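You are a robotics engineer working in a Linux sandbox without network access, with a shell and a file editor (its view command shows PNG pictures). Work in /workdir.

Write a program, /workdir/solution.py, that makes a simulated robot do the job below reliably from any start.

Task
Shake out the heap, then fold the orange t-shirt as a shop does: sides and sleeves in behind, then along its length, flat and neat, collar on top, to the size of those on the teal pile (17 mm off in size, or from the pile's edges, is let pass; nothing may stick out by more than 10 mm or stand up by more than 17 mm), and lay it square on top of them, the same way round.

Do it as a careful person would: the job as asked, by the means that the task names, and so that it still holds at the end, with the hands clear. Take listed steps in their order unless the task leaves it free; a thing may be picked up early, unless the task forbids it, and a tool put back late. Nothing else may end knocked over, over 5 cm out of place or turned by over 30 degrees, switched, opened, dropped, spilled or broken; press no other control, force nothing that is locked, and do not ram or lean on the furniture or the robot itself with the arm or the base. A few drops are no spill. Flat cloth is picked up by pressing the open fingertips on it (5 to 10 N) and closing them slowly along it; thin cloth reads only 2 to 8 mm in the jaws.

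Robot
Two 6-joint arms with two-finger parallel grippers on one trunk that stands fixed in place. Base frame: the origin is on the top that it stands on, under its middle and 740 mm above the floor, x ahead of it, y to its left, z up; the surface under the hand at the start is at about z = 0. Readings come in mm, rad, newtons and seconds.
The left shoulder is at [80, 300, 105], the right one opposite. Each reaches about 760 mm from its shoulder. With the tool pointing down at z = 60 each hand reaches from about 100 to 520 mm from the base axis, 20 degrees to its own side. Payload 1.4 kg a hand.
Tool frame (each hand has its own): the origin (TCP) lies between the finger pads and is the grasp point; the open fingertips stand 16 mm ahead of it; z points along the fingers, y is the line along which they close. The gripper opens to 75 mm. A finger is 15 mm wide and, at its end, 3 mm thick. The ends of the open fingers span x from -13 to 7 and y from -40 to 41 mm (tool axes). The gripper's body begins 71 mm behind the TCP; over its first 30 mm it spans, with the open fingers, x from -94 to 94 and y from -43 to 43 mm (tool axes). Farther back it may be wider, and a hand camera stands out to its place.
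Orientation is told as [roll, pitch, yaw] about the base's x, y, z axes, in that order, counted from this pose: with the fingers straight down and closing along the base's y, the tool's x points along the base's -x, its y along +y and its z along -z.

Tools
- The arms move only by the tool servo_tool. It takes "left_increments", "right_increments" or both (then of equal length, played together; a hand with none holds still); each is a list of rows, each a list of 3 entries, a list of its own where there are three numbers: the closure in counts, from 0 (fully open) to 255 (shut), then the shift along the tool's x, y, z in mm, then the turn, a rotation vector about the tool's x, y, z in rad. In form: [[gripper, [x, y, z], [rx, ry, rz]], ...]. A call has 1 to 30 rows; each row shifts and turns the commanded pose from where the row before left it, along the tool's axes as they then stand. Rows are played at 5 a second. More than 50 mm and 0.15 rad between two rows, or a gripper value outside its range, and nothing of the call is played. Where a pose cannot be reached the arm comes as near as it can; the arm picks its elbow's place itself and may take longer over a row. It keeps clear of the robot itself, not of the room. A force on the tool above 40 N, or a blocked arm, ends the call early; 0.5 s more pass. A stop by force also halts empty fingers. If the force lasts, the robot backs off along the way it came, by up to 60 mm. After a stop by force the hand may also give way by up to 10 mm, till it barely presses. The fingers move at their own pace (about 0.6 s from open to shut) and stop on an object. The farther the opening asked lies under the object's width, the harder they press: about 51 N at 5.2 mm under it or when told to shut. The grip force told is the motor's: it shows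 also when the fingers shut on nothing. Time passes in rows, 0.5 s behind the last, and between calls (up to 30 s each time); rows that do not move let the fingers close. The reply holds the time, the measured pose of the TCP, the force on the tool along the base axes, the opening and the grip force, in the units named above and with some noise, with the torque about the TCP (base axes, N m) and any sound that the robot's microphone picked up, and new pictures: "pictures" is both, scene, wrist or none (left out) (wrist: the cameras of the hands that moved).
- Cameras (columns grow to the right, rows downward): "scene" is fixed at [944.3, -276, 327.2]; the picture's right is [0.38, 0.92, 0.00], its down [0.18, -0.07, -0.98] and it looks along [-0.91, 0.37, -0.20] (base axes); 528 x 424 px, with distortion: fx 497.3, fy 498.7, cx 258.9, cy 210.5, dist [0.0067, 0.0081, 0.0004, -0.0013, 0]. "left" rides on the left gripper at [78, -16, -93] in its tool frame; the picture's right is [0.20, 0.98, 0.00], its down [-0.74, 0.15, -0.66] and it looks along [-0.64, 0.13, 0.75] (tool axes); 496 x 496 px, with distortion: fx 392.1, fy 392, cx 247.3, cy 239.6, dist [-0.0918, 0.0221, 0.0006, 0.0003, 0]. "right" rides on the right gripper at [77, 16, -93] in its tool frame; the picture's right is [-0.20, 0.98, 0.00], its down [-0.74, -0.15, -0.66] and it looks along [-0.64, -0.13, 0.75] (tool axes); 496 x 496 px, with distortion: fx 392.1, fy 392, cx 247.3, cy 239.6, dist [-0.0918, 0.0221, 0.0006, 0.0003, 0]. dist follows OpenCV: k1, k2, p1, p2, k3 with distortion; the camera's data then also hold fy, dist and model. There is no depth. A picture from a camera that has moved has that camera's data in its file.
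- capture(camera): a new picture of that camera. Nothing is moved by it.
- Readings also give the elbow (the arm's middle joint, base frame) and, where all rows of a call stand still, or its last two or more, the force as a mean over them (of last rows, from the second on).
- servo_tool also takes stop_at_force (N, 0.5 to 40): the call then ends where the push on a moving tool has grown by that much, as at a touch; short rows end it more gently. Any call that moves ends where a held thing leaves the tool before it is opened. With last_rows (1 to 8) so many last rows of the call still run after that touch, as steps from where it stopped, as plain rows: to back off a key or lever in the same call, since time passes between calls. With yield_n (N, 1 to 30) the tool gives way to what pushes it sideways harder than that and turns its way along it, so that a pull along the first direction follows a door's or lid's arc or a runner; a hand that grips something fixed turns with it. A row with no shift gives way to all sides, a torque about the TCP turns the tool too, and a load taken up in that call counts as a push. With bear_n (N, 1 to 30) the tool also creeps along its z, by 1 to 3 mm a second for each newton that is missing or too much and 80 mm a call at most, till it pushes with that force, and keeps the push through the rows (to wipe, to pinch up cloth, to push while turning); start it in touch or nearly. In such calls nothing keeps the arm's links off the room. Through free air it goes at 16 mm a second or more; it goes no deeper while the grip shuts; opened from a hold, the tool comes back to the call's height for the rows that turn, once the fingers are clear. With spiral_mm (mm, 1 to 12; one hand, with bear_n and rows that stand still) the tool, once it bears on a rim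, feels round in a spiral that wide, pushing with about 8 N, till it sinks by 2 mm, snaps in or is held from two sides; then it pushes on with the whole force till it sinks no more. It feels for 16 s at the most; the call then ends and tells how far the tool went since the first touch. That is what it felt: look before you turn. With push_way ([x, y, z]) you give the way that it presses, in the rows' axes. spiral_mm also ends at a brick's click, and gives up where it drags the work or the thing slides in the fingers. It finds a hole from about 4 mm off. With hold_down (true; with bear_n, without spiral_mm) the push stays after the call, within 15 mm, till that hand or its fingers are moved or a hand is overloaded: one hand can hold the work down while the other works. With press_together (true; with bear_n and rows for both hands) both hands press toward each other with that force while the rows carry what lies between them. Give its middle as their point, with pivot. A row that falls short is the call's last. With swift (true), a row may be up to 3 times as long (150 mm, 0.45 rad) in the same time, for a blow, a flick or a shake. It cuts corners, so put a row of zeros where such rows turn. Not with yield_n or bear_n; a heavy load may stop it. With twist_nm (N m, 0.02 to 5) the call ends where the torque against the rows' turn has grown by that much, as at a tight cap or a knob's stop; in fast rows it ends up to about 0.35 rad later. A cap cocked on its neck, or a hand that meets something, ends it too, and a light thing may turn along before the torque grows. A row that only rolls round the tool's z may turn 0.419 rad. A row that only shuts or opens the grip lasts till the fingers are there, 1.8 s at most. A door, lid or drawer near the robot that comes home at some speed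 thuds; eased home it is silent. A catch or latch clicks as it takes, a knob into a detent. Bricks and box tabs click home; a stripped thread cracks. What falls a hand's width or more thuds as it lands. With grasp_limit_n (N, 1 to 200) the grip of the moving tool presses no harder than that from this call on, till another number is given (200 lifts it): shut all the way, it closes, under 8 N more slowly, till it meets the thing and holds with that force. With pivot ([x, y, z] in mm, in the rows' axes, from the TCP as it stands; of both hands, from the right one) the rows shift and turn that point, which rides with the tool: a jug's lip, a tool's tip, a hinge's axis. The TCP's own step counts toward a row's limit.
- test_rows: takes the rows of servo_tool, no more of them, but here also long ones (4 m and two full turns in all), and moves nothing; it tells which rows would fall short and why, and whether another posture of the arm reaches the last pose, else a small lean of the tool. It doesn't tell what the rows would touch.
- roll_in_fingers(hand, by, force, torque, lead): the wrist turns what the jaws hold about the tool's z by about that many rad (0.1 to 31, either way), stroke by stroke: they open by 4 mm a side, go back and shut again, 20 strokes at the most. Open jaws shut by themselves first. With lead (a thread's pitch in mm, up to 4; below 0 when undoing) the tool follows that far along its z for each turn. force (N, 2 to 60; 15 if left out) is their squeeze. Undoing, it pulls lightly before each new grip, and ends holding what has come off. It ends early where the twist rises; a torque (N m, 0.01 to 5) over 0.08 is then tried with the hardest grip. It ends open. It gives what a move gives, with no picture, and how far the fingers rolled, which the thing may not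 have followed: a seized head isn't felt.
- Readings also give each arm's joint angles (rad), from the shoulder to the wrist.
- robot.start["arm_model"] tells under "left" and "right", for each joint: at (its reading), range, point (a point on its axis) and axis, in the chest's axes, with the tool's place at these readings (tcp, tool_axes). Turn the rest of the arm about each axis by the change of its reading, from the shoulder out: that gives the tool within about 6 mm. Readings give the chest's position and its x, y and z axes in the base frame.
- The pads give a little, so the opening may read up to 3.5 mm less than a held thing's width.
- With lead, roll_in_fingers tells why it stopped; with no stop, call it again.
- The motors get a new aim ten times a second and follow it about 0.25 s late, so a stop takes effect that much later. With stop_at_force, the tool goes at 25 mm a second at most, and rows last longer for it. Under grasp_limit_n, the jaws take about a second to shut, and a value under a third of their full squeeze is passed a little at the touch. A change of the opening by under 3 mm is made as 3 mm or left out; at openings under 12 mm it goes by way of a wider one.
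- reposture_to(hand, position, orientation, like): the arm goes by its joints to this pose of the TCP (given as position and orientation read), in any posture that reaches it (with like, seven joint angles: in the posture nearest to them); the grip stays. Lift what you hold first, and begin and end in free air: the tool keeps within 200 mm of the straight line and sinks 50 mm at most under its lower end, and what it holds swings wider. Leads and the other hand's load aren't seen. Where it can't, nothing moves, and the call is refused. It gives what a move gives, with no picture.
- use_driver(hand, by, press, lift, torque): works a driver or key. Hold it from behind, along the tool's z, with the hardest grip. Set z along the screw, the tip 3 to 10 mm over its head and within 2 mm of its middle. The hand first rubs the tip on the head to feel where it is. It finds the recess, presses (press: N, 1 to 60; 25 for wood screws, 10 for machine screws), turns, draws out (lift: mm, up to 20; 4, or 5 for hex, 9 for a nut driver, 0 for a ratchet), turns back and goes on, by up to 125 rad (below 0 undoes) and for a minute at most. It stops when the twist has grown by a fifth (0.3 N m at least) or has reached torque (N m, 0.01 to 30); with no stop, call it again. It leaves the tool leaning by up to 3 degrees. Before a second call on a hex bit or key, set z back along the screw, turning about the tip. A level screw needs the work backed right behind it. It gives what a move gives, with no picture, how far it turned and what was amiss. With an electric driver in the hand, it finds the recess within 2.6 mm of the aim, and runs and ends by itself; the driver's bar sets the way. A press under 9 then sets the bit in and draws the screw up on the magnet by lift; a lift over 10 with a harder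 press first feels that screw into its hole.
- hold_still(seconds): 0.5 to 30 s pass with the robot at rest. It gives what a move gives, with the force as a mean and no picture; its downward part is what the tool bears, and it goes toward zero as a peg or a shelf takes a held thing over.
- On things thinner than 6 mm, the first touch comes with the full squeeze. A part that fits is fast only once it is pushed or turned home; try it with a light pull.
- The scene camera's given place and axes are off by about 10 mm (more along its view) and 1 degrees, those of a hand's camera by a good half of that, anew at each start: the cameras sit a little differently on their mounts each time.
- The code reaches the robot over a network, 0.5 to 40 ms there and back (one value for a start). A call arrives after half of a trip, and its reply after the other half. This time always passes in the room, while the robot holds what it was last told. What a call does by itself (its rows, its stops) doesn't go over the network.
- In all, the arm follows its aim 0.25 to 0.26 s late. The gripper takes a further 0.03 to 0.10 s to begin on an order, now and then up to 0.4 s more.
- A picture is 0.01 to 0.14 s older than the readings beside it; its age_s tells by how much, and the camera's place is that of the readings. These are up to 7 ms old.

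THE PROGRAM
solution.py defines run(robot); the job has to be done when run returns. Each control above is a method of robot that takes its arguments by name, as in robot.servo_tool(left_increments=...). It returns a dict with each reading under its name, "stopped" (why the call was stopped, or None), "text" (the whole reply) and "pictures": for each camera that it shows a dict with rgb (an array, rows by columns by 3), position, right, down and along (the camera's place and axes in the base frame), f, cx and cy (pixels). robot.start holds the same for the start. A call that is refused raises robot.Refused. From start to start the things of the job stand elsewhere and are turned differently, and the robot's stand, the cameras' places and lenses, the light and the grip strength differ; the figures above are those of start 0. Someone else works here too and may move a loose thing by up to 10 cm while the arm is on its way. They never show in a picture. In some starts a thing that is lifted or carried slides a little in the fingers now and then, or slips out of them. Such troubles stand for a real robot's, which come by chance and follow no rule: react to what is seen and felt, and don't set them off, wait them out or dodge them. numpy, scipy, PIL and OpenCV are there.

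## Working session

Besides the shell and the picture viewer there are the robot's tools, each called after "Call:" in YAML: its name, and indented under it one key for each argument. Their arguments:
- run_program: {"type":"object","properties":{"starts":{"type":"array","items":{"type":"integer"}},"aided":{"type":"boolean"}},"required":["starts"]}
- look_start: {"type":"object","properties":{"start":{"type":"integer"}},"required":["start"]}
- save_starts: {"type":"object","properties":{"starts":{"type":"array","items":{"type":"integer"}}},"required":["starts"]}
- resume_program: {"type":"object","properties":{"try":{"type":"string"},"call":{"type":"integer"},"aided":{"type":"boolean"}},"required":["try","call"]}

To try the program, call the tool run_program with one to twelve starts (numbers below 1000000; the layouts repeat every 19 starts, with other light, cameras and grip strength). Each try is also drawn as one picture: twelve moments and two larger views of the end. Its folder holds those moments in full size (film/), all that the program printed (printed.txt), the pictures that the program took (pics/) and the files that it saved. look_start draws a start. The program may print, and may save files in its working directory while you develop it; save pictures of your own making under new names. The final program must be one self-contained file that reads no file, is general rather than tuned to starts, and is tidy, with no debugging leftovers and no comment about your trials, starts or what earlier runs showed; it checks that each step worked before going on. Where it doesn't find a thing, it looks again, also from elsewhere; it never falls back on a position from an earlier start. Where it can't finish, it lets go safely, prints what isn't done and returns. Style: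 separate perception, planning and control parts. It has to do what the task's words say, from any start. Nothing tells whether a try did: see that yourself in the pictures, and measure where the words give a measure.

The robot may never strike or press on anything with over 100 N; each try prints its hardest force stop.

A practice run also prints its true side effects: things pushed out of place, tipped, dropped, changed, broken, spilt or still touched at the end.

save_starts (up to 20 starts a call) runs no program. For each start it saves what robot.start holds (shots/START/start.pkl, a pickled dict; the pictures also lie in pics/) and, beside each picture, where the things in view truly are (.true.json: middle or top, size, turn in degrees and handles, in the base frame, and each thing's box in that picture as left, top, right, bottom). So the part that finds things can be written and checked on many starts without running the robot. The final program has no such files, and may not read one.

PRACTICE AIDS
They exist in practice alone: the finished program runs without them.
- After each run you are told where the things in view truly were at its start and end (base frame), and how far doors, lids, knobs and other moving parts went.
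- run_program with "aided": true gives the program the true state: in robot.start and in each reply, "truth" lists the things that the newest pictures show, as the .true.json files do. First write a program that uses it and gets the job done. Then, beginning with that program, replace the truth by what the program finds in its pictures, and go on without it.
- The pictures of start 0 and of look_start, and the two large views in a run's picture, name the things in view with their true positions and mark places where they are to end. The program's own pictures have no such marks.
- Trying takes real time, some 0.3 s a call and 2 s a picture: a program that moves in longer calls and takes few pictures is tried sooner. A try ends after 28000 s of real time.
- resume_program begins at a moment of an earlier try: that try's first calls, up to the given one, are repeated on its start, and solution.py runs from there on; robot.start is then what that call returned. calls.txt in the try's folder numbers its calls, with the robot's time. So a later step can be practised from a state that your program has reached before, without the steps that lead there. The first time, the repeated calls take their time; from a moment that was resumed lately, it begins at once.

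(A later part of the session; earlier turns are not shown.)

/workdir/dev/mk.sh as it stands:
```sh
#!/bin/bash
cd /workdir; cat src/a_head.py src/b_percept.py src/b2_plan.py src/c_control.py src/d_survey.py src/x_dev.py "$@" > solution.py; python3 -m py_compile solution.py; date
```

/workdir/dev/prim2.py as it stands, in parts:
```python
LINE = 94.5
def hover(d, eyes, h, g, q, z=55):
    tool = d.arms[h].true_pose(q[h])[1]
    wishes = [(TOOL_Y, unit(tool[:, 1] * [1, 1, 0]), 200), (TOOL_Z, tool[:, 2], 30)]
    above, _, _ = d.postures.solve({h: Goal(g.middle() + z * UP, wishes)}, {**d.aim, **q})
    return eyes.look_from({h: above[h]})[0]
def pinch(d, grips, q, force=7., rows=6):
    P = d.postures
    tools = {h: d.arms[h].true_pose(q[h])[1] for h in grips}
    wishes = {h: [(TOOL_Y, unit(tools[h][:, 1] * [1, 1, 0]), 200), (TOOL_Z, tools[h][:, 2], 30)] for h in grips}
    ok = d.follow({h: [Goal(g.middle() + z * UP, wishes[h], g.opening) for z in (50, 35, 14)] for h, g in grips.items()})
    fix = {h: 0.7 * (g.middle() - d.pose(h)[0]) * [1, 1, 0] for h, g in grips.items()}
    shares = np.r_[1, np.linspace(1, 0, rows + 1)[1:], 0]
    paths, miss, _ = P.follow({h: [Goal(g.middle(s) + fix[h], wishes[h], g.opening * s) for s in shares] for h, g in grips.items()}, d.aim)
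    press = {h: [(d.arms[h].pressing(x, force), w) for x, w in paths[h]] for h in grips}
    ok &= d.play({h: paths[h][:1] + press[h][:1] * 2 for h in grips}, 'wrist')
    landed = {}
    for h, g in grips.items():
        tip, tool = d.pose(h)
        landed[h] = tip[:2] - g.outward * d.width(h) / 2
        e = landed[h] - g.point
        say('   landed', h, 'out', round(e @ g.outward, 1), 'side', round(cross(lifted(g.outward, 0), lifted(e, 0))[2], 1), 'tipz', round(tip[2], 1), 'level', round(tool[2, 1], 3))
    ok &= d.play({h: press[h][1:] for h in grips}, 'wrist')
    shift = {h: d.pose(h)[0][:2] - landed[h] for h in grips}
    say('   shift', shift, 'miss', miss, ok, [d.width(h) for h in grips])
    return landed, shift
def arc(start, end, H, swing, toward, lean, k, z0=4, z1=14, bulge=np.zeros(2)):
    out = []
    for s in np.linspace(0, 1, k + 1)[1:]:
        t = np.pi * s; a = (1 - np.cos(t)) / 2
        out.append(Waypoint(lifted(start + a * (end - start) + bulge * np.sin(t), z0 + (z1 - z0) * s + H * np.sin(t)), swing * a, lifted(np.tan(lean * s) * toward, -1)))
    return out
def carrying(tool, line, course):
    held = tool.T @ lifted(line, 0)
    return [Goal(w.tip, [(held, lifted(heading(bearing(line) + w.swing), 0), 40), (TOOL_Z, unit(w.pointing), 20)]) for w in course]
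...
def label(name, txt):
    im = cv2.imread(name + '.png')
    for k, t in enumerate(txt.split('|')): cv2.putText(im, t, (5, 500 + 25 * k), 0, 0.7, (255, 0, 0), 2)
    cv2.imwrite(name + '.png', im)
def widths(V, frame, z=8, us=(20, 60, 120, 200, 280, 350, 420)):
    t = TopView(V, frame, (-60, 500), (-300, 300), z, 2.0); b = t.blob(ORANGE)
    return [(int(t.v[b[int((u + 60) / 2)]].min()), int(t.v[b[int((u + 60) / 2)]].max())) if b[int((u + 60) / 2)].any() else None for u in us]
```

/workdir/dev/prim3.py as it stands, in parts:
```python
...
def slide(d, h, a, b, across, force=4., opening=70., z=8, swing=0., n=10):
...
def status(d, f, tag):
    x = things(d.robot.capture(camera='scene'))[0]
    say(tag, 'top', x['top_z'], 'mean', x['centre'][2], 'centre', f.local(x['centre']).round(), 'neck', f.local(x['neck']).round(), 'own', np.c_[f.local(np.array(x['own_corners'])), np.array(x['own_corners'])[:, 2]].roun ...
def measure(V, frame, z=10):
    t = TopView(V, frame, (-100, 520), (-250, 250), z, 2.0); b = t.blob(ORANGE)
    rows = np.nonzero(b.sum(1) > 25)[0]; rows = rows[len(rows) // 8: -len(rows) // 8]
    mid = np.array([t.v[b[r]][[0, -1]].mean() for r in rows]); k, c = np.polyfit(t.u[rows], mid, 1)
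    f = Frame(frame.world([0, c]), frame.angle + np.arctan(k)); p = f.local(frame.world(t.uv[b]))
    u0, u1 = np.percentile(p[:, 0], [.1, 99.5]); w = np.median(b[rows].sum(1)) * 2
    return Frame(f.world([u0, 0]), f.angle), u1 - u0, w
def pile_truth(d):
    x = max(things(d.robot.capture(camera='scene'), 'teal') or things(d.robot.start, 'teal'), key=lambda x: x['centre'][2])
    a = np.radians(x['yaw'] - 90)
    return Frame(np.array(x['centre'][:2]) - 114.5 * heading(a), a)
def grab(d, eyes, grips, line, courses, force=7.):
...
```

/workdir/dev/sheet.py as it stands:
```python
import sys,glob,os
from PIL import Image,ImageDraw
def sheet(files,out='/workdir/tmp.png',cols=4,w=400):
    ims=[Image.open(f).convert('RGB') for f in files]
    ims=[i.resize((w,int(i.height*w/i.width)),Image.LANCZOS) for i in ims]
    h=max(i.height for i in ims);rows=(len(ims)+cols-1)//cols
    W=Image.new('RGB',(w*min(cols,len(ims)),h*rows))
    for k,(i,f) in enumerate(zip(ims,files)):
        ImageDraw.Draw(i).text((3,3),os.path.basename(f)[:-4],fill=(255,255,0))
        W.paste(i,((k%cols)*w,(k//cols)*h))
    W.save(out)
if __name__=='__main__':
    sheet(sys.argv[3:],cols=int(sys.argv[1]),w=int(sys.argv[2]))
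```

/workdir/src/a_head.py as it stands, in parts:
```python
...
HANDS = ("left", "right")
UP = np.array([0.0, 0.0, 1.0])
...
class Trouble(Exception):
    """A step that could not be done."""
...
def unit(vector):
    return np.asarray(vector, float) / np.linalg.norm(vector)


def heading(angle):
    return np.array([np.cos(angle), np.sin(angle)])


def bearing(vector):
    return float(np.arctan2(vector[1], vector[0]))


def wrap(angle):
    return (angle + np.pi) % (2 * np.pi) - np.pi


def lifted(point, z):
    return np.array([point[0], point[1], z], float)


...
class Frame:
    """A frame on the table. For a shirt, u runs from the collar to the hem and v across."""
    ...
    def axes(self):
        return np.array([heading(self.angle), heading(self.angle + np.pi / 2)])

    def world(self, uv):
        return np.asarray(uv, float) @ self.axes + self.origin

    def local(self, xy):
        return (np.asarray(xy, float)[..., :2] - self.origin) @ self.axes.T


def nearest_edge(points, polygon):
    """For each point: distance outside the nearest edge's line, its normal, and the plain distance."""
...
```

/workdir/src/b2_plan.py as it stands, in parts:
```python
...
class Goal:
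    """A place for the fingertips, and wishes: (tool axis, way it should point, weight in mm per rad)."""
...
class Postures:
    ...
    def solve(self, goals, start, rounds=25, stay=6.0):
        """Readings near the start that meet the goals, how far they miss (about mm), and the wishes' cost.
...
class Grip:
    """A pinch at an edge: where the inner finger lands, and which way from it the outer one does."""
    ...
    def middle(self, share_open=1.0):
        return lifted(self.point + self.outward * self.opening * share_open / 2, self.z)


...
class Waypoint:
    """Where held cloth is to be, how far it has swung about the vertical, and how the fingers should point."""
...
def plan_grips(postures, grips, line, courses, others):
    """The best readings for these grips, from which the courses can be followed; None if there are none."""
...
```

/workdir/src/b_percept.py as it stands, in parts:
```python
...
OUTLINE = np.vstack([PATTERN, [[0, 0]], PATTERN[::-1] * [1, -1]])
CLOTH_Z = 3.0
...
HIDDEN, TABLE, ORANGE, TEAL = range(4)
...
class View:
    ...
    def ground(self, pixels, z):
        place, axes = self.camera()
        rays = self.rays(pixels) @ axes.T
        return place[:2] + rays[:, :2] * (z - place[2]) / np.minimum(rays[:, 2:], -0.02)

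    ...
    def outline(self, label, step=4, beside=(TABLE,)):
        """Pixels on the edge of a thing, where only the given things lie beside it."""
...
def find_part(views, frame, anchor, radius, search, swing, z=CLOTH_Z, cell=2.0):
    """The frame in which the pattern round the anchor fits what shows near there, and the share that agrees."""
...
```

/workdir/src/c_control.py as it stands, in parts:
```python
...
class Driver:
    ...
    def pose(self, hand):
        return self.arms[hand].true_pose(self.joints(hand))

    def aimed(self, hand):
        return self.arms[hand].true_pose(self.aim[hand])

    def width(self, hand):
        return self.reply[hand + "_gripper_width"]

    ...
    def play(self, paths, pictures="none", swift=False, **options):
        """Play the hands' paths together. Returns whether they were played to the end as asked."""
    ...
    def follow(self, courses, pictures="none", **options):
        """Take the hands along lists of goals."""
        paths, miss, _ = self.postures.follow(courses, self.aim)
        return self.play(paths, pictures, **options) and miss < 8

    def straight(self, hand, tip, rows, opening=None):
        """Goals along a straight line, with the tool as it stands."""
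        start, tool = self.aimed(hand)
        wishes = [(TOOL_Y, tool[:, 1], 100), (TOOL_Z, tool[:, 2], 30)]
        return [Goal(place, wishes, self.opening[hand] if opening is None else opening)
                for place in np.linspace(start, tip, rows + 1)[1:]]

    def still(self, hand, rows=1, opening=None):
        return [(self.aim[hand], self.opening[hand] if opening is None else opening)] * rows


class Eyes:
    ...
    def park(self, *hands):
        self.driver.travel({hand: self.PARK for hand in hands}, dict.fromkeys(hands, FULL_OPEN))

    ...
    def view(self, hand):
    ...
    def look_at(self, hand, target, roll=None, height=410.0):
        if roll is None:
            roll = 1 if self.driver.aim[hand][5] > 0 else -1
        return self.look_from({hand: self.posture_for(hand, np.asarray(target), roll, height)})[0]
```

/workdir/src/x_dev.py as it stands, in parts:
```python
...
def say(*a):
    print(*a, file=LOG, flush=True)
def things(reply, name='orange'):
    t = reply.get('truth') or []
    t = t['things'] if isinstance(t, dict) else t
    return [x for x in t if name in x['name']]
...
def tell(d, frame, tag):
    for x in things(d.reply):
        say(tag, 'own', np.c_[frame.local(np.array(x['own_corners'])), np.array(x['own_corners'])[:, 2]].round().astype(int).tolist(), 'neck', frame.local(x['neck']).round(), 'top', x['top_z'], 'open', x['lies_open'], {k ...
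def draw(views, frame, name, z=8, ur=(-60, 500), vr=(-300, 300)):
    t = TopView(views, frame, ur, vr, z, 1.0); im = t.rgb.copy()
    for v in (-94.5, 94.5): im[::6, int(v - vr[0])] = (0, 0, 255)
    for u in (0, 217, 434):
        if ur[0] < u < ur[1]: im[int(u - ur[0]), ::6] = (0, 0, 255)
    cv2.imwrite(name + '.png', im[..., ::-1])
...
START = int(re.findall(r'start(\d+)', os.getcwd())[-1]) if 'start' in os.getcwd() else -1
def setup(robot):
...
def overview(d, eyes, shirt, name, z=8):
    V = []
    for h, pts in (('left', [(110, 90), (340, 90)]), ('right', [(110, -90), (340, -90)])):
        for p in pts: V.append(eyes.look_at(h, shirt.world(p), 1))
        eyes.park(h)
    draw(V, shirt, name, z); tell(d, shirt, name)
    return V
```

View /workdir/tmp.png

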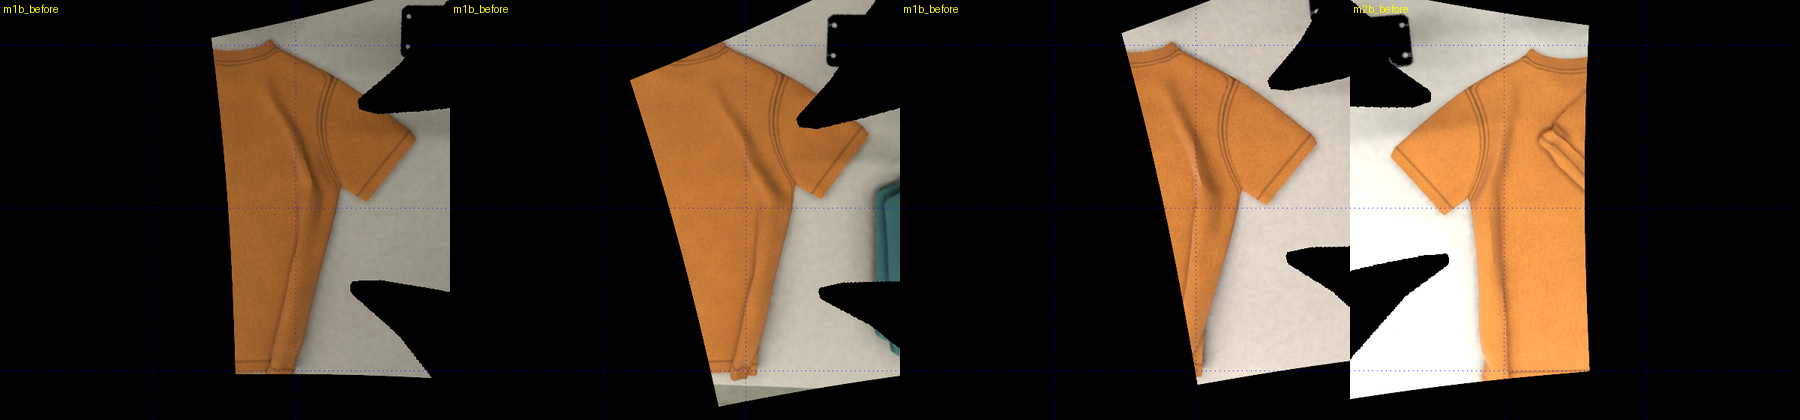

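```bash
cd /workdir; for p in 5:m2 12:m1 21:m1 2:m2 24:m2 4:m1 13:m2 17:m1; do s=${p%:*}; m=${p#*:}; grep -E "^${m}a (top|over) " runs/013_start$s/log.txt | cut -c1-120; F="$F runs/013_start$s/${m}b_before.png"; done; python3 dev/sheet.py 8 236 $F
```

```text
m2a top own [[416, 19, 25], [432, -172, 12], [80, -110, 87], [78, -30, 17]] neck [17.  4.] top 96.0 open 0.62 {}
m2a over own [[416, 19, 25], [405, -167, 3], [86, 16, 20], [77, -31, 11]] neck [17.  4.] top 38.0 open 0.55 {}
m1a top own [[434, 166, 17], [429, -163, 2], [82, -241, 2], [80, 107, 92]] neck [ 2. 14.] top 97.0 open 0.9 {}
m1a over own [[436, 102, 6], [429, -163, 2], [82, -241, 2], [88, -23, 23]] neck [ 2. 14.] top 27.0 open 0.81 {}
m1a top own [[431, 169, 17], [429, -161, 2], [83, -242, 2], [76, 110, 82]] neck [ 2. 12.] top 92.0 open 0.9 {}
m1a over own [[434, 95, 6], [429, -161, 2], [83, -242, 2], [86, -28, 16]] neck [ 2. 12.] top 26.0 open 0.8 {}
m2a top own [[434, 53, 7], [436, -160, 11], [90, -120, 82], [86, -46, 19]] neck [14. -4.] top 94.0 open 0.61 {}
m2a over own [[433, 53, 7], [408, -151, 7], [90, 9, 37], [84, -34, 21]] neck [14. -4.] top 38.0 open 0.55 {}
m2a top own [[429, 7, 8], [428, -167, 21], [107, -110, 65], [96, -38, 16]] neck [ 4. -3.] top 96.0 open 0.56 {}
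m2a over own [[429, 7, 8], [421, -89, 10], [101, 30, 11], [91, -30, 9]] neck [ 5. -3.] top 40.0 open 0.41 {}
m1a top own [[426, 139, 18], [429, -150, 2], [89, -244, 2], [108, 104, 67]] neck [-3.  6.] top 94.0 open 0.87 {}
m1a over own [[419, 89, 8], [429, -150, 2], [89, -244, 2], [109, -33, 9]] neck [-2.  6.] top 28.0 open 0.72 {}
m2a top own [[430, 24, 15], [446, -149, 20], [110, -132, 79], [83, -40, 15]] neck [14. -9.] top 97.0 open 0.62 {}
m2a over own [[430, 24, 16], [447, -57, 8], [96, -6, 34], [79, -26, 15]] neck [14. -9.] top 35.0 open 0.54 {}
m1a top own [[434, 165, 20], [431, -163, 2], [84, -242, 2], [86, 131, 79]] neck [ 4. 12.] top 94.0 open 0.9 {}
m1a over own [[439, 85, 8], [431, -163, 2], [84, -242, 2], [84, -7, 18]] neck [ 4. 12.] top 27.0 open 0.82 {}
```

View /workdir/tmp.png

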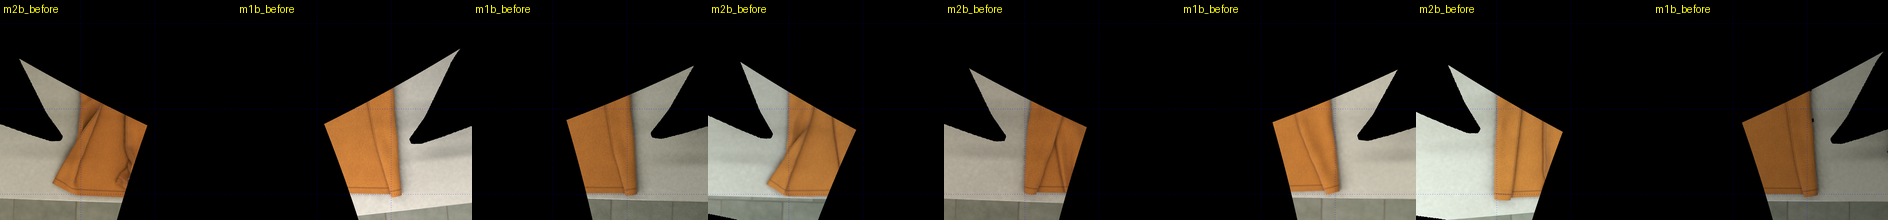

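```bash
cd /workdir; cat >> src/b_percept.py <<'EOF'


def edge_points(views, z, label=ORANGE):
    """Where a thing's outline lies in the room, if it is at height z."""
    outlines = [(view, view.outline(label, 3)) for view in views]
    return np.vstack([np.zeros((0, 2))] + [view.ground(pixels, z) for view, pixels in outlines if len(pixels)])


def refit(views, frame, keep):
    """Follow the shirt by that part of its pattern for whose points keep holds."""
    points = edge_points(views, CLOTH_Z)
    for scale in (20, 12, 8, 5, 3, 2, 2):
        uv = frame.local(points)
        residual, outward, distance = nearest_edge(uv, OUTLINE)
        weight = keep(uv) / (1 + (distance / scale) ** 2) ** 2
        slope = np.c_[outward, outward[:, 1] * uv[:, 0] - outward[:, 0] * uv[:, 1]]
        step = np.linalg.solve((slope.T * weight) @ slope + np.diag([1, 1, 1e4]), slope.T @ (weight * residual))
        frame = Frame(frame.world(step[:2]), frame.angle + step[2])
    return frame
EOF
python3 - <<'EOF'
s=open('/workdir/dev/prim2.py').read()
s=s.replace("def pinch(d, grips, q, force=7., rows=6):","def pinch(d, grips, q, force=7., rows=6, lead=8.):")
s=s.replace("Goal(g.middle(s) + fix[h], wishes[h], g.opening * s)","Goal(g.middle(s) + fix[h] - lifted(g.outward * lead * (s < 1), 0), wishes[h], g.opening * s)")
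open('/workdir/dev/prim2.py','w').write(s)
EOF
cat > dev/prim4.py <<'EOF'
def fold_side(d, eyes, shirt, sg, h, name, at=.35, span=36, margin=6, H=80, lean=.7, du1=12., du2=-8., bulge=0., line_v=LINE, z1=16, back=(30, 15), wide=26, swift=False):
    m = np.array([1, sg]); n = unit([.54, .84]) * m; anchor = np.array([125., 225]) * m
    g = (np.array([97, 261.]) + at * np.array([89, -57.])) * m - (span + margin) * n
    line = np.array([n[1], -n[0]])
    def plan(part, body, uv, start, k):
        v = sg * (2 * line_v + 10) - uv[1]
        swing = wrap(bearing((line * [1, -1]) @ body.axes) - bearing(line @ part.axes))
        c = arc(start, body.world([uv[0] + du1, v]), H, swing, (n * [-1, 1]) @ body.axes, lean, k, z1=z1 + 8, bulge=bulge * body.axes[0])
        return c + [Waypoint(lifted(body.world([uv[0] + du1 + t * (du2 - du1), v]), z1 + 8 * (1 - t)), swing, c[-1].pointing) for t in np.linspace(0, 1, k // 4 + 1)[1:]]
    G = Grip(shirt.world(g), n @ shirt.axes, span)
    cost, q = plan_grips(d.postures, {h: G}, line @ shirt.axes, {h: plan(shirt, shirt, g, G.point, 5)}, d.aim)
    say(name, 'plan cost', cost)
    if q is None: raise Trouble('no plan')
    part, agree = find_part([hover(d, eyes, h, G, q)], shirt, anchor, 75, 24, .2, cell=1.0)
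    say(name, 'near', shirt.local(part.world(anchor)) - anchor, round(part.angle - shirt.angle, 2), round(agree, 2))
    G = Grip(part.world(g), n @ part.axes, span)
    landed, shift = pinch(d, {h: G}, q); tell(d, shirt, name + ' pinched'); w = d.width(h)
    course = plan(part, Frame(shirt.origin + shift[h], shirt.angle), part.local(landed[h]), d.pose(h)[0][:2], 16)
    C = carrying(d.pose(h)[1], line @ part.axes, course)
    if swift: d.follow({h: C[1:16:2] + C[15:16] * 2}, 'wrist')
    else:
        d.follow({h: C[:16]}, 'wrist')
    tell(d, shirt, name + ' over')
    d.follow({h: C[16:]}, 'wrist'); tell(d, shirt, name + ' drawn'); w = (w, d.width(h))
    d.play({h: d.still(h, 2, wide)})
    p = d.aimed(h)[0] + lifted(-back[0] * (n * [-1, 1]) @ shirt.axes, back[1])
    d.follow({h: d.straight(h, p, 3) + d.straight(h, p + 45 * UP, 1)}, 'wrist'); tell(d, shirt, name + ' left')
    return w
EOF
cat > dev/e13.py <<'EOF'
def run(robot):
    d, eyes, shirt = setup(robot)
    plan = {2: [dict(H=80, du1=12, du2=-8), dict(H=80, du1=25, du2=-8, span=28, margin=5)],
            5: [dict(H=100, du1=12, du2=-8, span=28, margin=5), dict(H=100, du1=25, du2=-12, wide=55, back=(60, 0))],
            12: [dict(H=80, du1=0, du2=-10, bulge=25, wide=55, back=(60, 0)), dict(H=100, du1=5, du2=-15, bulge=25, span=24, margin=4)],
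            21: [dict(H=80, du1=12, du2=-15, swift=True, span=24, margin=4), dict(H=100, du1=12, du2=-8, swift=True, back=(0, 15))],
            24: [dict(H=95, du1=25, du2=-15, at=.5, back=(0, 15)), dict(H=95, du1=15, du2=-15, at=.5, bulge=15, span=30, margin=3, wide=50, back=(55, 5))],
            4: [dict(H=95, du1=-5, du2=-6, bulge=35, at=.5, span=30, margin=3), dict(H=80, du1=18, du2=-20, bulge=20, at=.5, lean=0.)],
            13: [dict(H=110, du1=10, du2=-10, at=.25, span=30, margin=4, wide=50, back=(55, 0)), dict(H=95, du1=15, du2=-10, bulge=15, at=.5, swift=True, span=30, margin=4)],
            17: [dict(H=65, du1=25, du2=-12, bulge=10, span=20, margin=4), dict(H=110, du1=25, du2=-20, bulge=10, span=30, margin=4, z1=28)]}[START]
    for sg, p in zip((1, -1), plan):
        h, name = HANDS[sg < 0], 'm%d' % (1 + (sg < 0))
        w = fold_side(d, eyes, shirt, sg, h, name, **p)
        eyes.park(h)
        V = overview(d, eyes, shirt, name)
        new = refit(V, shirt, (lambda uv: uv[:, 1] < 50) if sg > 0 else (lambda uv: np.abs(uv[:, 1]) < 58))
        say('moved', shirt.local(new.origin), round(new.angle - shirt.angle, 3)); shirt = new; draw(V, shirt, name)
        x = things(d.reply)[0]; it = [f'{k}{v}' for k, v in p.items()]
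        txt = ' '.join(it[:4]) + '|' + ' '.join(it[4:]) + f"|{w} top{x['top_z']}"
        o = np.array(x['own_corners'])[[0, 3] if sg > 0 else [1, 2]]
        say('RESULT', START, name, txt, [k[sg > 0] for k in widths(V, shirt)], np.c_[shirt.local(o), o[:, 2]].round().astype(int).tolist()); label(name, txt)
EOF
cat > dev/prim5.py <<'EOF'
def transfer(d, eyes, f, L, pile, h='left', span=44, margin=-4, H=268):
    arm = d.arms[h]
    g = Grip(f.world([L - margin - span, 0]), f.axes[0], span, 4)
    u0 = next(u for u in range(0, 120, 5) if np.linalg.norm(pile.world([u, 0]) - arm.foot) > 205)
    sw = wrap(pile.angle - f.angle) + np.pi
    def course(start, k):
        a = f.world([L - 70, 0]) - arm.foot; b = pile.world([u0, 0]) - arm.foot
        ra, rb, ta, tb = np.linalg.norm(a), np.linalg.norm(b), bearing(a), bearing(b); s = lifted(start, 6)
        out = [Waypoint(np.r_[start + (a + arm.foot - start) * t, 6 + (H - 6) * t]) for t in np.linspace(0, 1, k + 1)[1:]]
        out += [Waypoint(lifted(arm.foot + (ra + t * (rb - ra)) * heading(ta + t * (tb - ta)), H), sw * t) for t in np.linspace(0, 1, 2 * k + 1)[1:]]
        out += [Waypoint(lifted(pile.world([u0 + 208 * (1 - np.cos(t)) * .5 + 208 * .5 * t / (np.pi / 2), 0]), 58 + (H - 58) * (1 - t / (np.pi / 2)) * .5 + (H - 58) * (1 - np.sin(t)) * .5), sw, lifted(-.5 * t * pile.axes[0], -1)) for t in np.linspace(0, np.pi / 2, k + 1)[1:]]
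        return out
    grab(d, eyes, {h: g}, f.axes[1], {h: course(g.point, 3)}, 8); tell(d, f, 'fold pinched')
    C = carrying(d.pose(h)[1], f.axes[1], course(d.pose(h)[0][:2], 12))
    for k in range(8): d.follow({h: C[6 * k:6 * k + 6]}, 'both'); tell(d, pile, 'carry%d' % k)
    d.play({h: d.still(h, 2, 40)})
    p = d.aimed(h)[0] + lifted(25 * pile.axes[0], 10)
    d.follow({h: d.straight(h, p, 3) + d.straight(h, p + 60 * UP, 1)}, 'both')
    return u0
EOF
cat > dev/e14.py <<'EOF'
def run(robot):
    d, eyes, shirt = setup(robot)
    f = Frame(shirt.world([115, -48]), shirt.angle + .48)
    V = [eyes.look_at('right', f.world([110, 0]), 1)]; eyes.park('right'); f, L, W = measure(V, f, 12); say('packet', f.origin, f.angle, L, W)
    pile = pile_truth(d)
    u0 = transfer(d, eyes, f, L, pile); say('u0', u0)
    V = [eyes.look_at('left', pile.world([114, 0]), 1)]; draw(V, pile, 'laid', 55); status(d, pile, 'laid')
    slide(d, 'left', pile.world([u0 + 100, 0]), pile.world([90, 0]), pile.axes[1], z=50)
    V = [eyes.look_at('left', pile.world([114, 0]), 1)]; draw(V, pile, 'end', 55); status(d, pile, 'end')
EOF
dev/mk.sh dev/prim2.py dev/prim3.py dev/prim5.py dev/e14.py; tail -1 runs/017_start13/calls.txt
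```

```text
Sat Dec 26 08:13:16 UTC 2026
115 213.6 s servo_tool
```

Call:
resume_program:
  try: "017_start13"
  call: 115
  aided: true

```text
start 13: the program ran to its end; ended at 258 s after 25 calls; force stops 0; side effects: none; picture: runs/018_start13/film.png
truly, at the start (base frame, mm): orange t-shirt middle [304.0, -64.0, 2.0], its own corners (two of the hem, then the upper outer ends) [[549.0, 81.0, 2.0], [520.0, -251.0, 2.0], [167.0, -306.0, 3.0], [212.0, 197.0, 3.0]], the middle of its top edge [102.0, -46.0, 2.0], 100% lying open; folded teal t-shirt middle [292.0, 377.0, 31.0], turned 78.0 degrees; folded teal t-shirt middle [282.0, 378.0, 10.0], turned 75.0 degrees
truly, at the end (base frame, mm): orange t-shirt middle [357.0, 358.0, 47.0], its own corners (two of the hem, then the upper outer ends) [[247.0, 318.0, 46.0], [332.0, 445.0, 51.0], [321.0, 360.0, 49.0], [325.0, 397.0, 66.0]], the middle of its top edge [271.0, 407.0, 52.0], 24% lying open; folded teal t-shirt middle [278.0, 380.0, 31.0], turned 76.0 degrees; folded teal t-shirt middle [269.0, 380.0, 10.0], turned 73.0 degrees
```

```bash
cd /workdir; r=018_start13; grep -v '^  \[' runs/$r/log.txt | cut -c1-200; grep FAIL runs/$r/log.txt | cut -c1-250; python3 dev/sheet.py 5 380 $(ls runs/$r/pics/*scene.png | tail -13 ) runs/$r/{laid,end}.png
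```

```text
packet [ 198.3 -104.6] 0.34941682680055286 214.71607256304839 184.0
plan cost 30.36807079371026
   landed left out -0.5 side 0.5 tipz 2.8 level 0.001
   shift {'left': array([7.2, 1.7])} miss 0.02540488971432343 True [7.1]
fold pinched own [[42, 6, 18], [8, -33, 4], [93, 6, 20], [85, -31, 10]] neck [16. -2.] top 47.0 open 0.25 {}
carry0 own [[190, -440, 19], [183, -490, 4], [222, -422, 32], [242, -453, 21]] neck [ 174. -460.] top 148.0 open 0.16 {}
carry1 own [[247, -409, 55], [235, -464, 53], [246, -412, 136], [246, -445, 134]] neck [ 280. -429.] top 270.0 open 0.09 {}
carry2 own [[276, -268, 62], [294, -320, 69], [272, -269, 144], [290, -298, 148]] neck [ 316. -270.] top 287.0 open 0.09 {}
carry3 own [[220, -149, 65], [288, -151, 66], [229, -142, 143], [265, -140, 145]] neck [ 252. -102.] top 284.0 open 0.11 {}
carry4 own [[154, -76, 69], [218, -33, 64], [159, -62, 144], [188, -39, 144]] neck [154. -16.] top 283.0 open 0.11 {}
carry5 own [[85, -30, 70], [112, 45, 63], [81, -14, 144], [91, 21, 144]] neck [49. 22.] top 282.0 open 0.11 {}
carry6 own [[82, -41, 43], [119, 58, 53], [121, -20, 48], [102, 22, 73]] neck [ 82. -13.] top 162.0 open 0.14 {}
carry7 own [[106, -60, 51], [159, 74, 65], [164, -17, 57], [168, 27, 75]] neck [120.  29.] top 103.0 open 0.21 {}
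u0 70
laid top 98.0 mean 49.0 centre [207.  -2.] neck [121.  26.] own [[107, -63, 49], [160, 76, 62], [167, -15, 56], [171, 28, 77]]
end top 81.0 mean 47.0 centre [182.  -5.] neck [88. 25.] own [[83, -67, 46], [139, 75, 51], [146, -11, 49], [143, 26, 66]]
```

View /workdir/tmp.png

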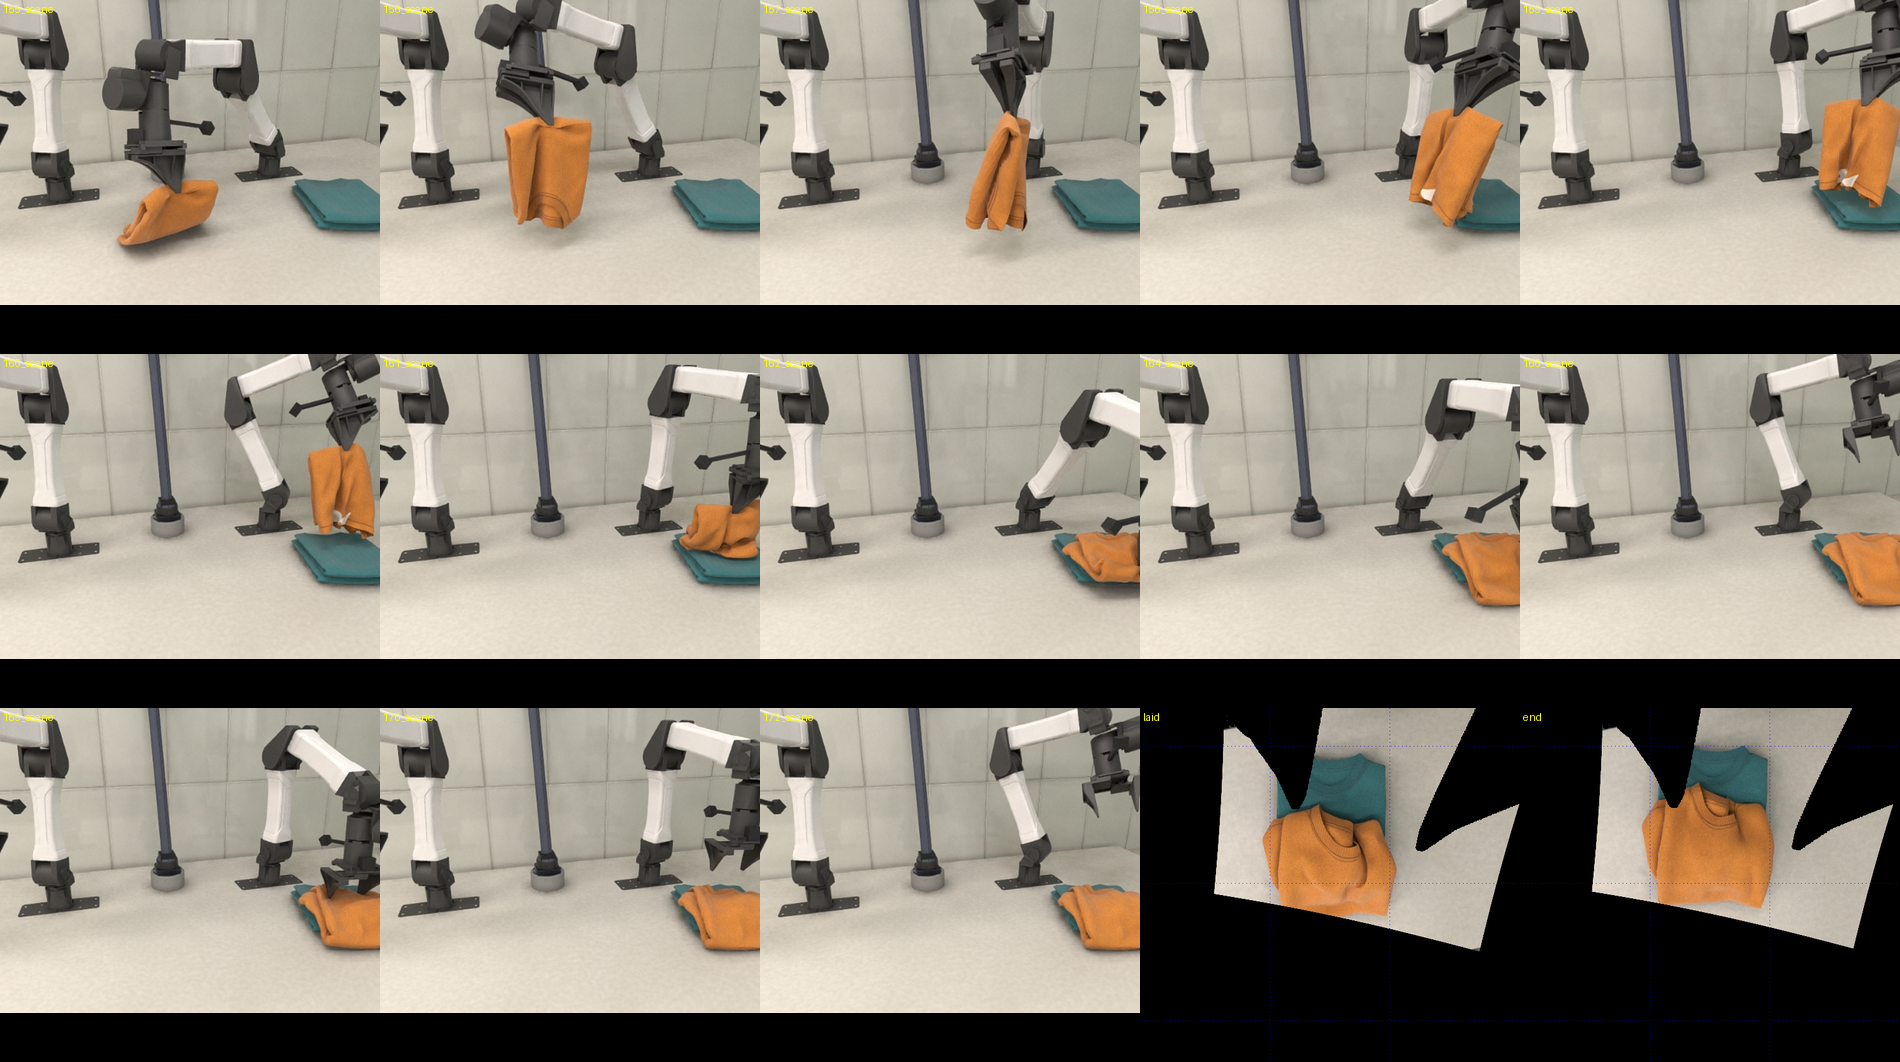

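```bash
cd /workdir; dev/mk.sh dev/prim2.py dev/prim3.py dev/prim4.py dev/e13.py
```

```text
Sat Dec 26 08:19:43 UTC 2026
```

Call:
run_program:
  starts: [2,5,12,21,24,4,13,17]
  aided: true

```text
start 2: the program ran to its end; ended at 61 s after 31 calls; force stops 0; side effects: none; picture: runs/019_start2/film.png
truly, at the start (base frame, mm): orange t-shirt middle [288.0, -26.0, 2.0], its own corners (two of the hem, then the upper outer ends) [[514.0, 147.0, 2.0], [524.0, -186.0, 2.0], [181.0, -282.0, 3.0], [166.0, 223.0, 3.0]], the middle of its top edge [85.0, -32.0, 2.0], 100% lying open; folded teal t-shirt middle [337.0, 416.0, 31.0], turned 76.0 degrees; folded teal t-shirt middle [328.0, 416.0, 10.0], turned 73.0 degrees
truly, at the end (base frame, mm): orange t-shirt middle [271.0, -29.0, 8.0], its own corners (two of the hem, then the upper outer ends) [[490.0, 65.0, 7.0], [508.0, -115.0, 8.0], [174.0, 17.0, 24.0], [149.0, -71.0, 9.0]], the middle of its top edge [70.0, -40.0, 2.0], 55% lying open; folded teal t-shirt middle [337.0, 416.0, 31.0], turned 76.0 degrees; folded teal t-shirt middle [328.0, 416.0, 10.0], turned 73.0 degrees

start 5: the program ran to its end; ended at 62 s after 31 calls; force stops 0; side effects: none; picture: runs/019_start5/film.png
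truly, at the start (base frame, mm): orange t-shirt middle [277.0, 8.0, 2.0], its own corners (two of the hem, then the upper outer ends) [[502.0, 183.0, 2.0], [514.0, -150.0, 2.0], [171.0, -249.0, 3.0], [153.0, 256.0, 3.0]], the middle of its top edge [74.0, 0.0, 2.0], 100% lying open; folded teal t-shirt middle [352.0, 366.0, 31.0], turned 92.0 degrees; folded teal t-shirt middle [342.0, 361.0, 10.0], turned 90.0 degrees
truly, at the end (base frame, mm): orange t-shirt middle [265.0, 12.0, 8.0], its own corners (two of the hem, then the upper outer ends) [[491.0, 88.0, 6.0], [492.0, -84.0, 8.0], [187.0, 79.0, 21.0], [154.0, -38.0, 8.0]], the middle of its top edge [62.0, 4.0, 2.0], 54% lying open; folded teal t-shirt middle [352.0, 366.0, 31.0], turned 92.0 degrees; folded teal t-shirt middle [342.0, 361.0, 10.0], turned 90.0 degrees

start 12: the program ran to its end; ended at 62 s after 31 calls; force stops 0; side effects: none; picture: runs/019_start12/film.png
truly, at the start (base frame, mm): orange t-shirt middle [294.0, -8.0, 2.0], its own corners (two of the hem, then the upper outer ends) [[543.0, 131.0, 2.0], [505.0, -200.0, 2.0], [152.0, -246.0, 3.0], [208.0, 255.0, 3.0]], the middle of its top edge [92.0, 14.0, 2.0], 100% lying open; folded teal t-shirt middle [400.0, 511.0, 31.0], turned 73.0 degrees; folded teal t-shirt middle [390.0, 510.0, 10.0], turned 71.0 degrees
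truly, at the end (base frame, mm): orange t-shirt middle [290.0, -13.0, 9.0], its own corners (two of the hem, then the upper outer ends) [[520.0, 40.0, 7.0], [502.0, -120.0, 7.0], [173.0, 28.0, 29.0], [178.0, -65.0, 12.0]], the middle of its top edge [90.0, 7.0, 2.0], 50% lying open; folded teal t-shirt middle [400.0, 511.0, 31.0], turned 73.0 degrees; folded teal t-shirt middle [390.0, 510.0, 10.0], turned 71.0 degrees

start 21: the program ran to its end; ended at 65 s after 31 calls; force stops 0; side effects: none; picture: runs/019_start21/film.png
truly, at the start (base frame, mm): orange t-shirt middle [288.0, -26.0, 2.0], its own corners (two of the hem, then the upper outer ends) [[514.0, 147.0, 2.0], [524.0, -186.0, 2.0], [181.0, -282.0, 3.0], [166.0, 223.0, 3.0]], the middle of its top edge [85.0, -32.0, 2.0], 100% lying open; folded teal t-shirt middle [337.0, 416.0, 31.0], turned 76.0 degrees; folded teal t-shirt middle [328.0, 416.0, 10.0], turned 73.0 degrees
truly, at the end (base frame, mm): orange t-shirt middle [280.0, -31.0, 8.0], its own corners (two of the hem, then the upper outer ends) [[505.0, 57.0, 7.0], [500.0, -140.0, 14.0], [160.0, 2.0, 24.0], [190.0, -92.0, 7.0]], the middle of its top edge [80.0, -35.0, 2.0], 55% lying open; folded teal t-shirt middle [337.0, 416.0, 31.0], turned 76.0 degrees; folded teal t-shirt middle [328.0, 416.0, 10.0], turned 73.0 degrees

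start 24: the program ran to its end; ended at 63 s after 31 calls; force stops 0; side effects: none; picture: runs/019_start24/film.png
truly, at the start (base frame, mm): orange t-shirt middle [277.0, 8.0, 2.0], its own corners (two of the hem, then the upper outer ends) [[502.0, 183.0, 2.0], [514.0, -150.0, 2.0], [171.0, -249.0, 3.0], [153.0, 256.0, 3.0]], the middle of its top edge [74.0, 0.0, 2.0], 100% lying open; folded teal t-shirt middle [352.0, 366.0, 31.0], turned 92.0 degrees; folded teal t-shirt middle [342.0, 361.0, 10.0], turned 90.0 degrees
truly, at the end (base frame, mm): orange t-shirt middle [267.0, 13.0, 9.0], its own corners (two of the hem, then the upper outer ends) [[495.0, 63.0, 17.0], [499.0, -68.0, 7.0], [156.0, 46.0, 43.0], [138.0, -1.0, 27.0]], the middle of its top edge [64.0, 0.0, 2.0], 52% lying open; folded teal t-shirt middle [352.0, 366.0, 31.0], turned 92.0 degrees; folded teal t-shirt middle [342.0, 361.0, 10.0], turned 90.0 degrees

start 4: the program ran to its end; ended at 61 s after 31 calls; force stops 0; side effects: none; picture: runs/019_start4/film.png
truly, at the start (base frame, mm): orange t-shirt middle [291.0, -32.0, 2.0], its own corners (two of the hem, then the upper outer ends) [[520.0, 138.0, 2.0], [525.0, -195.0, 2.0], [180.0, -286.0, 3.0], [172.0, 218.0, 3.0]], the middle of its top edge [88.0, -35.0, 2.0], 100% lying open; folded teal t-shirt middle [257.0, 483.0, 31.0], turned 71.0 degrees; folded teal t-shirt middle [248.0, 481.0, 10.0], turned 69.0 degrees
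truly, at the end (base frame, mm): orange t-shirt middle [272.0, -34.0, 9.0], its own corners (two of the hem, then the upper outer ends) [[493.0, 51.0, 7.0], [503.0, -131.0, 11.0], [155.0, -31.0, 30.0], [138.0, -52.0, 10.0]], the middle of its top edge [69.0, -37.0, 2.0], 52% lying open; folded teal t-shirt middle [257.0, 483.0, 31.0], turned 71.0 degrees; folded teal t-shirt middle [248.0, 481.0, 10.0], turned 69.0 degrees

start 13: the program ran to its end; ended at 61 s after 31 calls; force stops 0; side effects: none; picture: runs/019_start13/film.png
truly, at the start (base frame, mm): orange t-shirt middle [304.0, -64.0, 2.0], its own corners (two of the hem, then the upper outer ends) [[549.0, 81.0, 2.0], [520.0, -251.0, 2.0], [167.0, -306.0, 3.0], [212.0, 197.0, 3.0]], the middle of its top edge [102.0, -46.0, 2.0], 100% lying open; folded teal t-shirt middle [292.0, 377.0, 31.0], turned 78.0 degrees; folded teal t-shirt middle [282.0, 378.0, 10.0], turned 75.0 degrees
truly, at the end (base frame, mm): orange t-shirt middle [300.0, -66.0, 8.0], its own corners (two of the hem, then the upper outer ends) [[534.0, 15.0, 6.0], [518.0, -175.0, 7.0], [181.0, -23.0, 11.0], [200.0, -129.0, 8.0]], the middle of its top edge [97.0, -44.0, 2.0], 54% lying open; folded teal t-shirt middle [292.0, 377.0, 31.0], turned 78.0 degrees; folded teal t-shirt middle [282.0, 378.0, 10.0], turned 75.0 degrees

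start 17: the program ran to its end; ended at 63 s after 31 calls; force stops 0; side effects: none; picture: runs/019_start17/film.png
truly, at the start (base frame, mm): orange t-shirt middle [282.0, -1.0, 2.0], its own corners (two of the hem, then the upper outer ends) [[512.0, 167.0, 2.0], [515.0, -165.0, 2.0], [169.0, -254.0, 3.0], [165.0, 250.0, 3.0]], the middle of its top edge [79.0, -3.0, 2.0], 100% lying open; folded teal t-shirt middle [344.0, 417.0, 31.0], turned 72.0 degrees; folded teal t-shirt middle [335.0, 415.0, 10.0], turned 69.0 degrees
truly, at the end (base frame, mm): orange t-shirt middle [278.0, -1.0, 9.0], its own corners (two of the hem, then the upper outer ends) [[504.0, 82.0, 7.0], [498.0, -68.0, 6.0], [145.0, 12.0, 23.0], [167.0, -61.0, 11.0]], the middle of its top edge [76.0, -8.0, 2.0], 51% lying open; folded teal t-shirt middle [344.0, 417.0, 31.0], turned 72.0 degrees; folded teal t-shirt middle [335.0, 415.0, 10.0], turned 69.0 degrees
```

```bash
cd /workdir; for s in 2 5 12 21 24 4 13 17; do grep -h -E "RESULT|TROUBLE|moved|shift" runs/019_start$s/log.txt | sed 's/miss.*//'; done; python3 dev/sheet.py 4 450 runs/019_start{2,5,12,21,24,4,13,17}/m2.png
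```

```text
   shift {'left': array([-5.5, -0.6])} 
moved [-4.9 -3. ] 0.025
RESULT 2 m1 H80 du112 du2-8||(3.1, 3.1) top26.0 [80, 86, 90, 90, 92, 94, 96] [[431, 79, 7], [79, -33, 16]]
   shift {'right': array([ 0.2, -2.5])} 
moved [-15.2  -1.1] -0.003
RESULT 2 m2 H80 du125 du2-8 span28|margin5|(3.7, 3.7) top36.0 [-78, -84, -90, -94, -104, -112, -118] [[439, -101, 8], [113, 49, 24]]
   shift {'left': array([-0.6,  3.6])} 
moved [-2.2  4.6] -0.002
RESULT 5 m1 H100 du112 du2-8 span28|margin5|(4.0, 3.8) top30.0 [74, 78, 84, 90, 96, 102, 108] [[436, 75, 7], [91, -43, 13]]
   shift {'right': array([-1.1, -0.9])} 
moved [-10.6   2.7] 0.05
RESULT 5 m2 H100 du125 du2-12 wide55|back(60, 0)|(2.9, 2.9) top36.0 [-62, -74, -90, -106, -124, -138, -146] [[421, -129, 8], [131, 59, 21]]
   shift {'left': array([-0.5,  0.4])} 
moved [0.5 3.1] -0.004
RESULT 12 m1 H80 du10 du2-10 bulge25|wide55 back(60, 0)|(2.9, 2.9) top36.0 [64, 72, 78, 82, 88, 94, 94] [[429, 75, 7], [100, -73, 10]]
   shift {'right': array([-4.5, -2.1])} 
moved [-7.9 -5.3] 0.019
RESULT 12 m2 H100 du15 du2-15 bulge25|span24 margin4|(2.2, 2.0) top43.0 [-68, -72, -78, -88, -96, -100, -104] [[429, -91, 7], [87, 24, 29]]
   shift {'left': array([-1.6,  1.5])} 
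moved [-3.1  1.4] 0.005
RESULT 21 m1 H80 du112 du2-15 swiftTrue|span24 margin4|(2.4, 2.4) top27.0 [78, 82, 86, 86, 90, 92, 96] [[430, 82, 7], [110, -61, 12]]
   shift {'right': array([-1.2, -1.2])} 
moved [-10.7   4.4] -0.082
RESULT 21 m2 H100 du112 du2-8 swiftTrue|back(0, 15)|(3.7, 3.5) top43.0 [-78, -82, -86, -82, -86, -100, -110] [[434, -92, 14], [88, 34, 24]]
   shift {'left': array([-0.3,  3.9])} 
moved [-3.3  4.3] 0.002
RESULT 24 m1 H95 du125 du2-15 at0.5|back(0, 15)|(2.8, 2.8) top33.0 [72, 76, 84, 86, 92, 94, 96] [[438, 36, 13], [73, -2, 27]]
   shift {'right': array([-0.1,  0.5])} 
moved [-10.7  -3.2] -0.019
RESULT 24 m2 H95 du115 du2-15 at0.5|bulge15 span30 margin3 wide50 back(55, 5)|(2.8, 2.6) top48.0 [-66, -68, -76, -82, -88, -94, -98] [[438, -80, 7], [97, 41, 43]]
   shift {'left': array([-1.8, -2.5])} 
moved [0.3 1.7] -0.005
RESULT 4 m1 H95 du1-5 du2-6 bulge35|at0.5 span30 margin3|(3.8, 3.5) top44.0 [70, 76, 84, 90, 94, 96, 100] [[430, 81, 7], [77, -21, 12]]
   shift {'right': array([ 0.5, -0.7])} 
moved [-26.6  -7.7] -0.012
RESULT 4 m2 H80 du118 du2-20 bulge20|at0.5 lean0.0|(4.1, 2.6) top47.0 [-54, -60, -70, -82, -92, -102, -110] [[441, -89, 11], [93, 10, 30]]
   shift {'left': array([0.1, 1.2])} 
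moved [-3.8 -1.8] 0.017
RESULT 13 m1 H110 du110 du2-10 at0.25|span30 margin4 wide50 back(55, 0)|(4.0, 3.6) top30.0 [76, 80, 84, 86, 96, 104, 116] [[434, 99, 6], [117, -72, 11]]
   shift {'right': array([-3.6, -2.2])} 
moved [-6.1  9.9] -0.009
RESULT 13 m2 H95 du115 du2-10 bulge15|at0.5 swiftTrue span30 margin4|(3.8, 3.4) top43.0 [-76, -86, -96, -102, -110, -116, -120] [[437, -102, 7], [88, 21, 11]]
   shift {'left': array([0.3, 1.4])} 
moved [0.8 4.6] -0.011
RESULT 17 m1 H65 du125 du2-12 bulge10|span20 margin4|(4.0, 4.0) top29.0 [80, 84, 88, 92, 94, 100, 104] [[433, 87, 7], [97, -49, 25]]
   shift {'right': array([ 0.5, -3.8])} 
moved [-9.2 -3.8] 0.002
RESULT 17 m2 H110 du125 du2-20 bulge10|span30 margin4 z128|(4.0, 3.6) top48.0 [-60, -64, -76, -84, -90, -96, -96] [[428, -66, 6], [76, 15, 23]]
```

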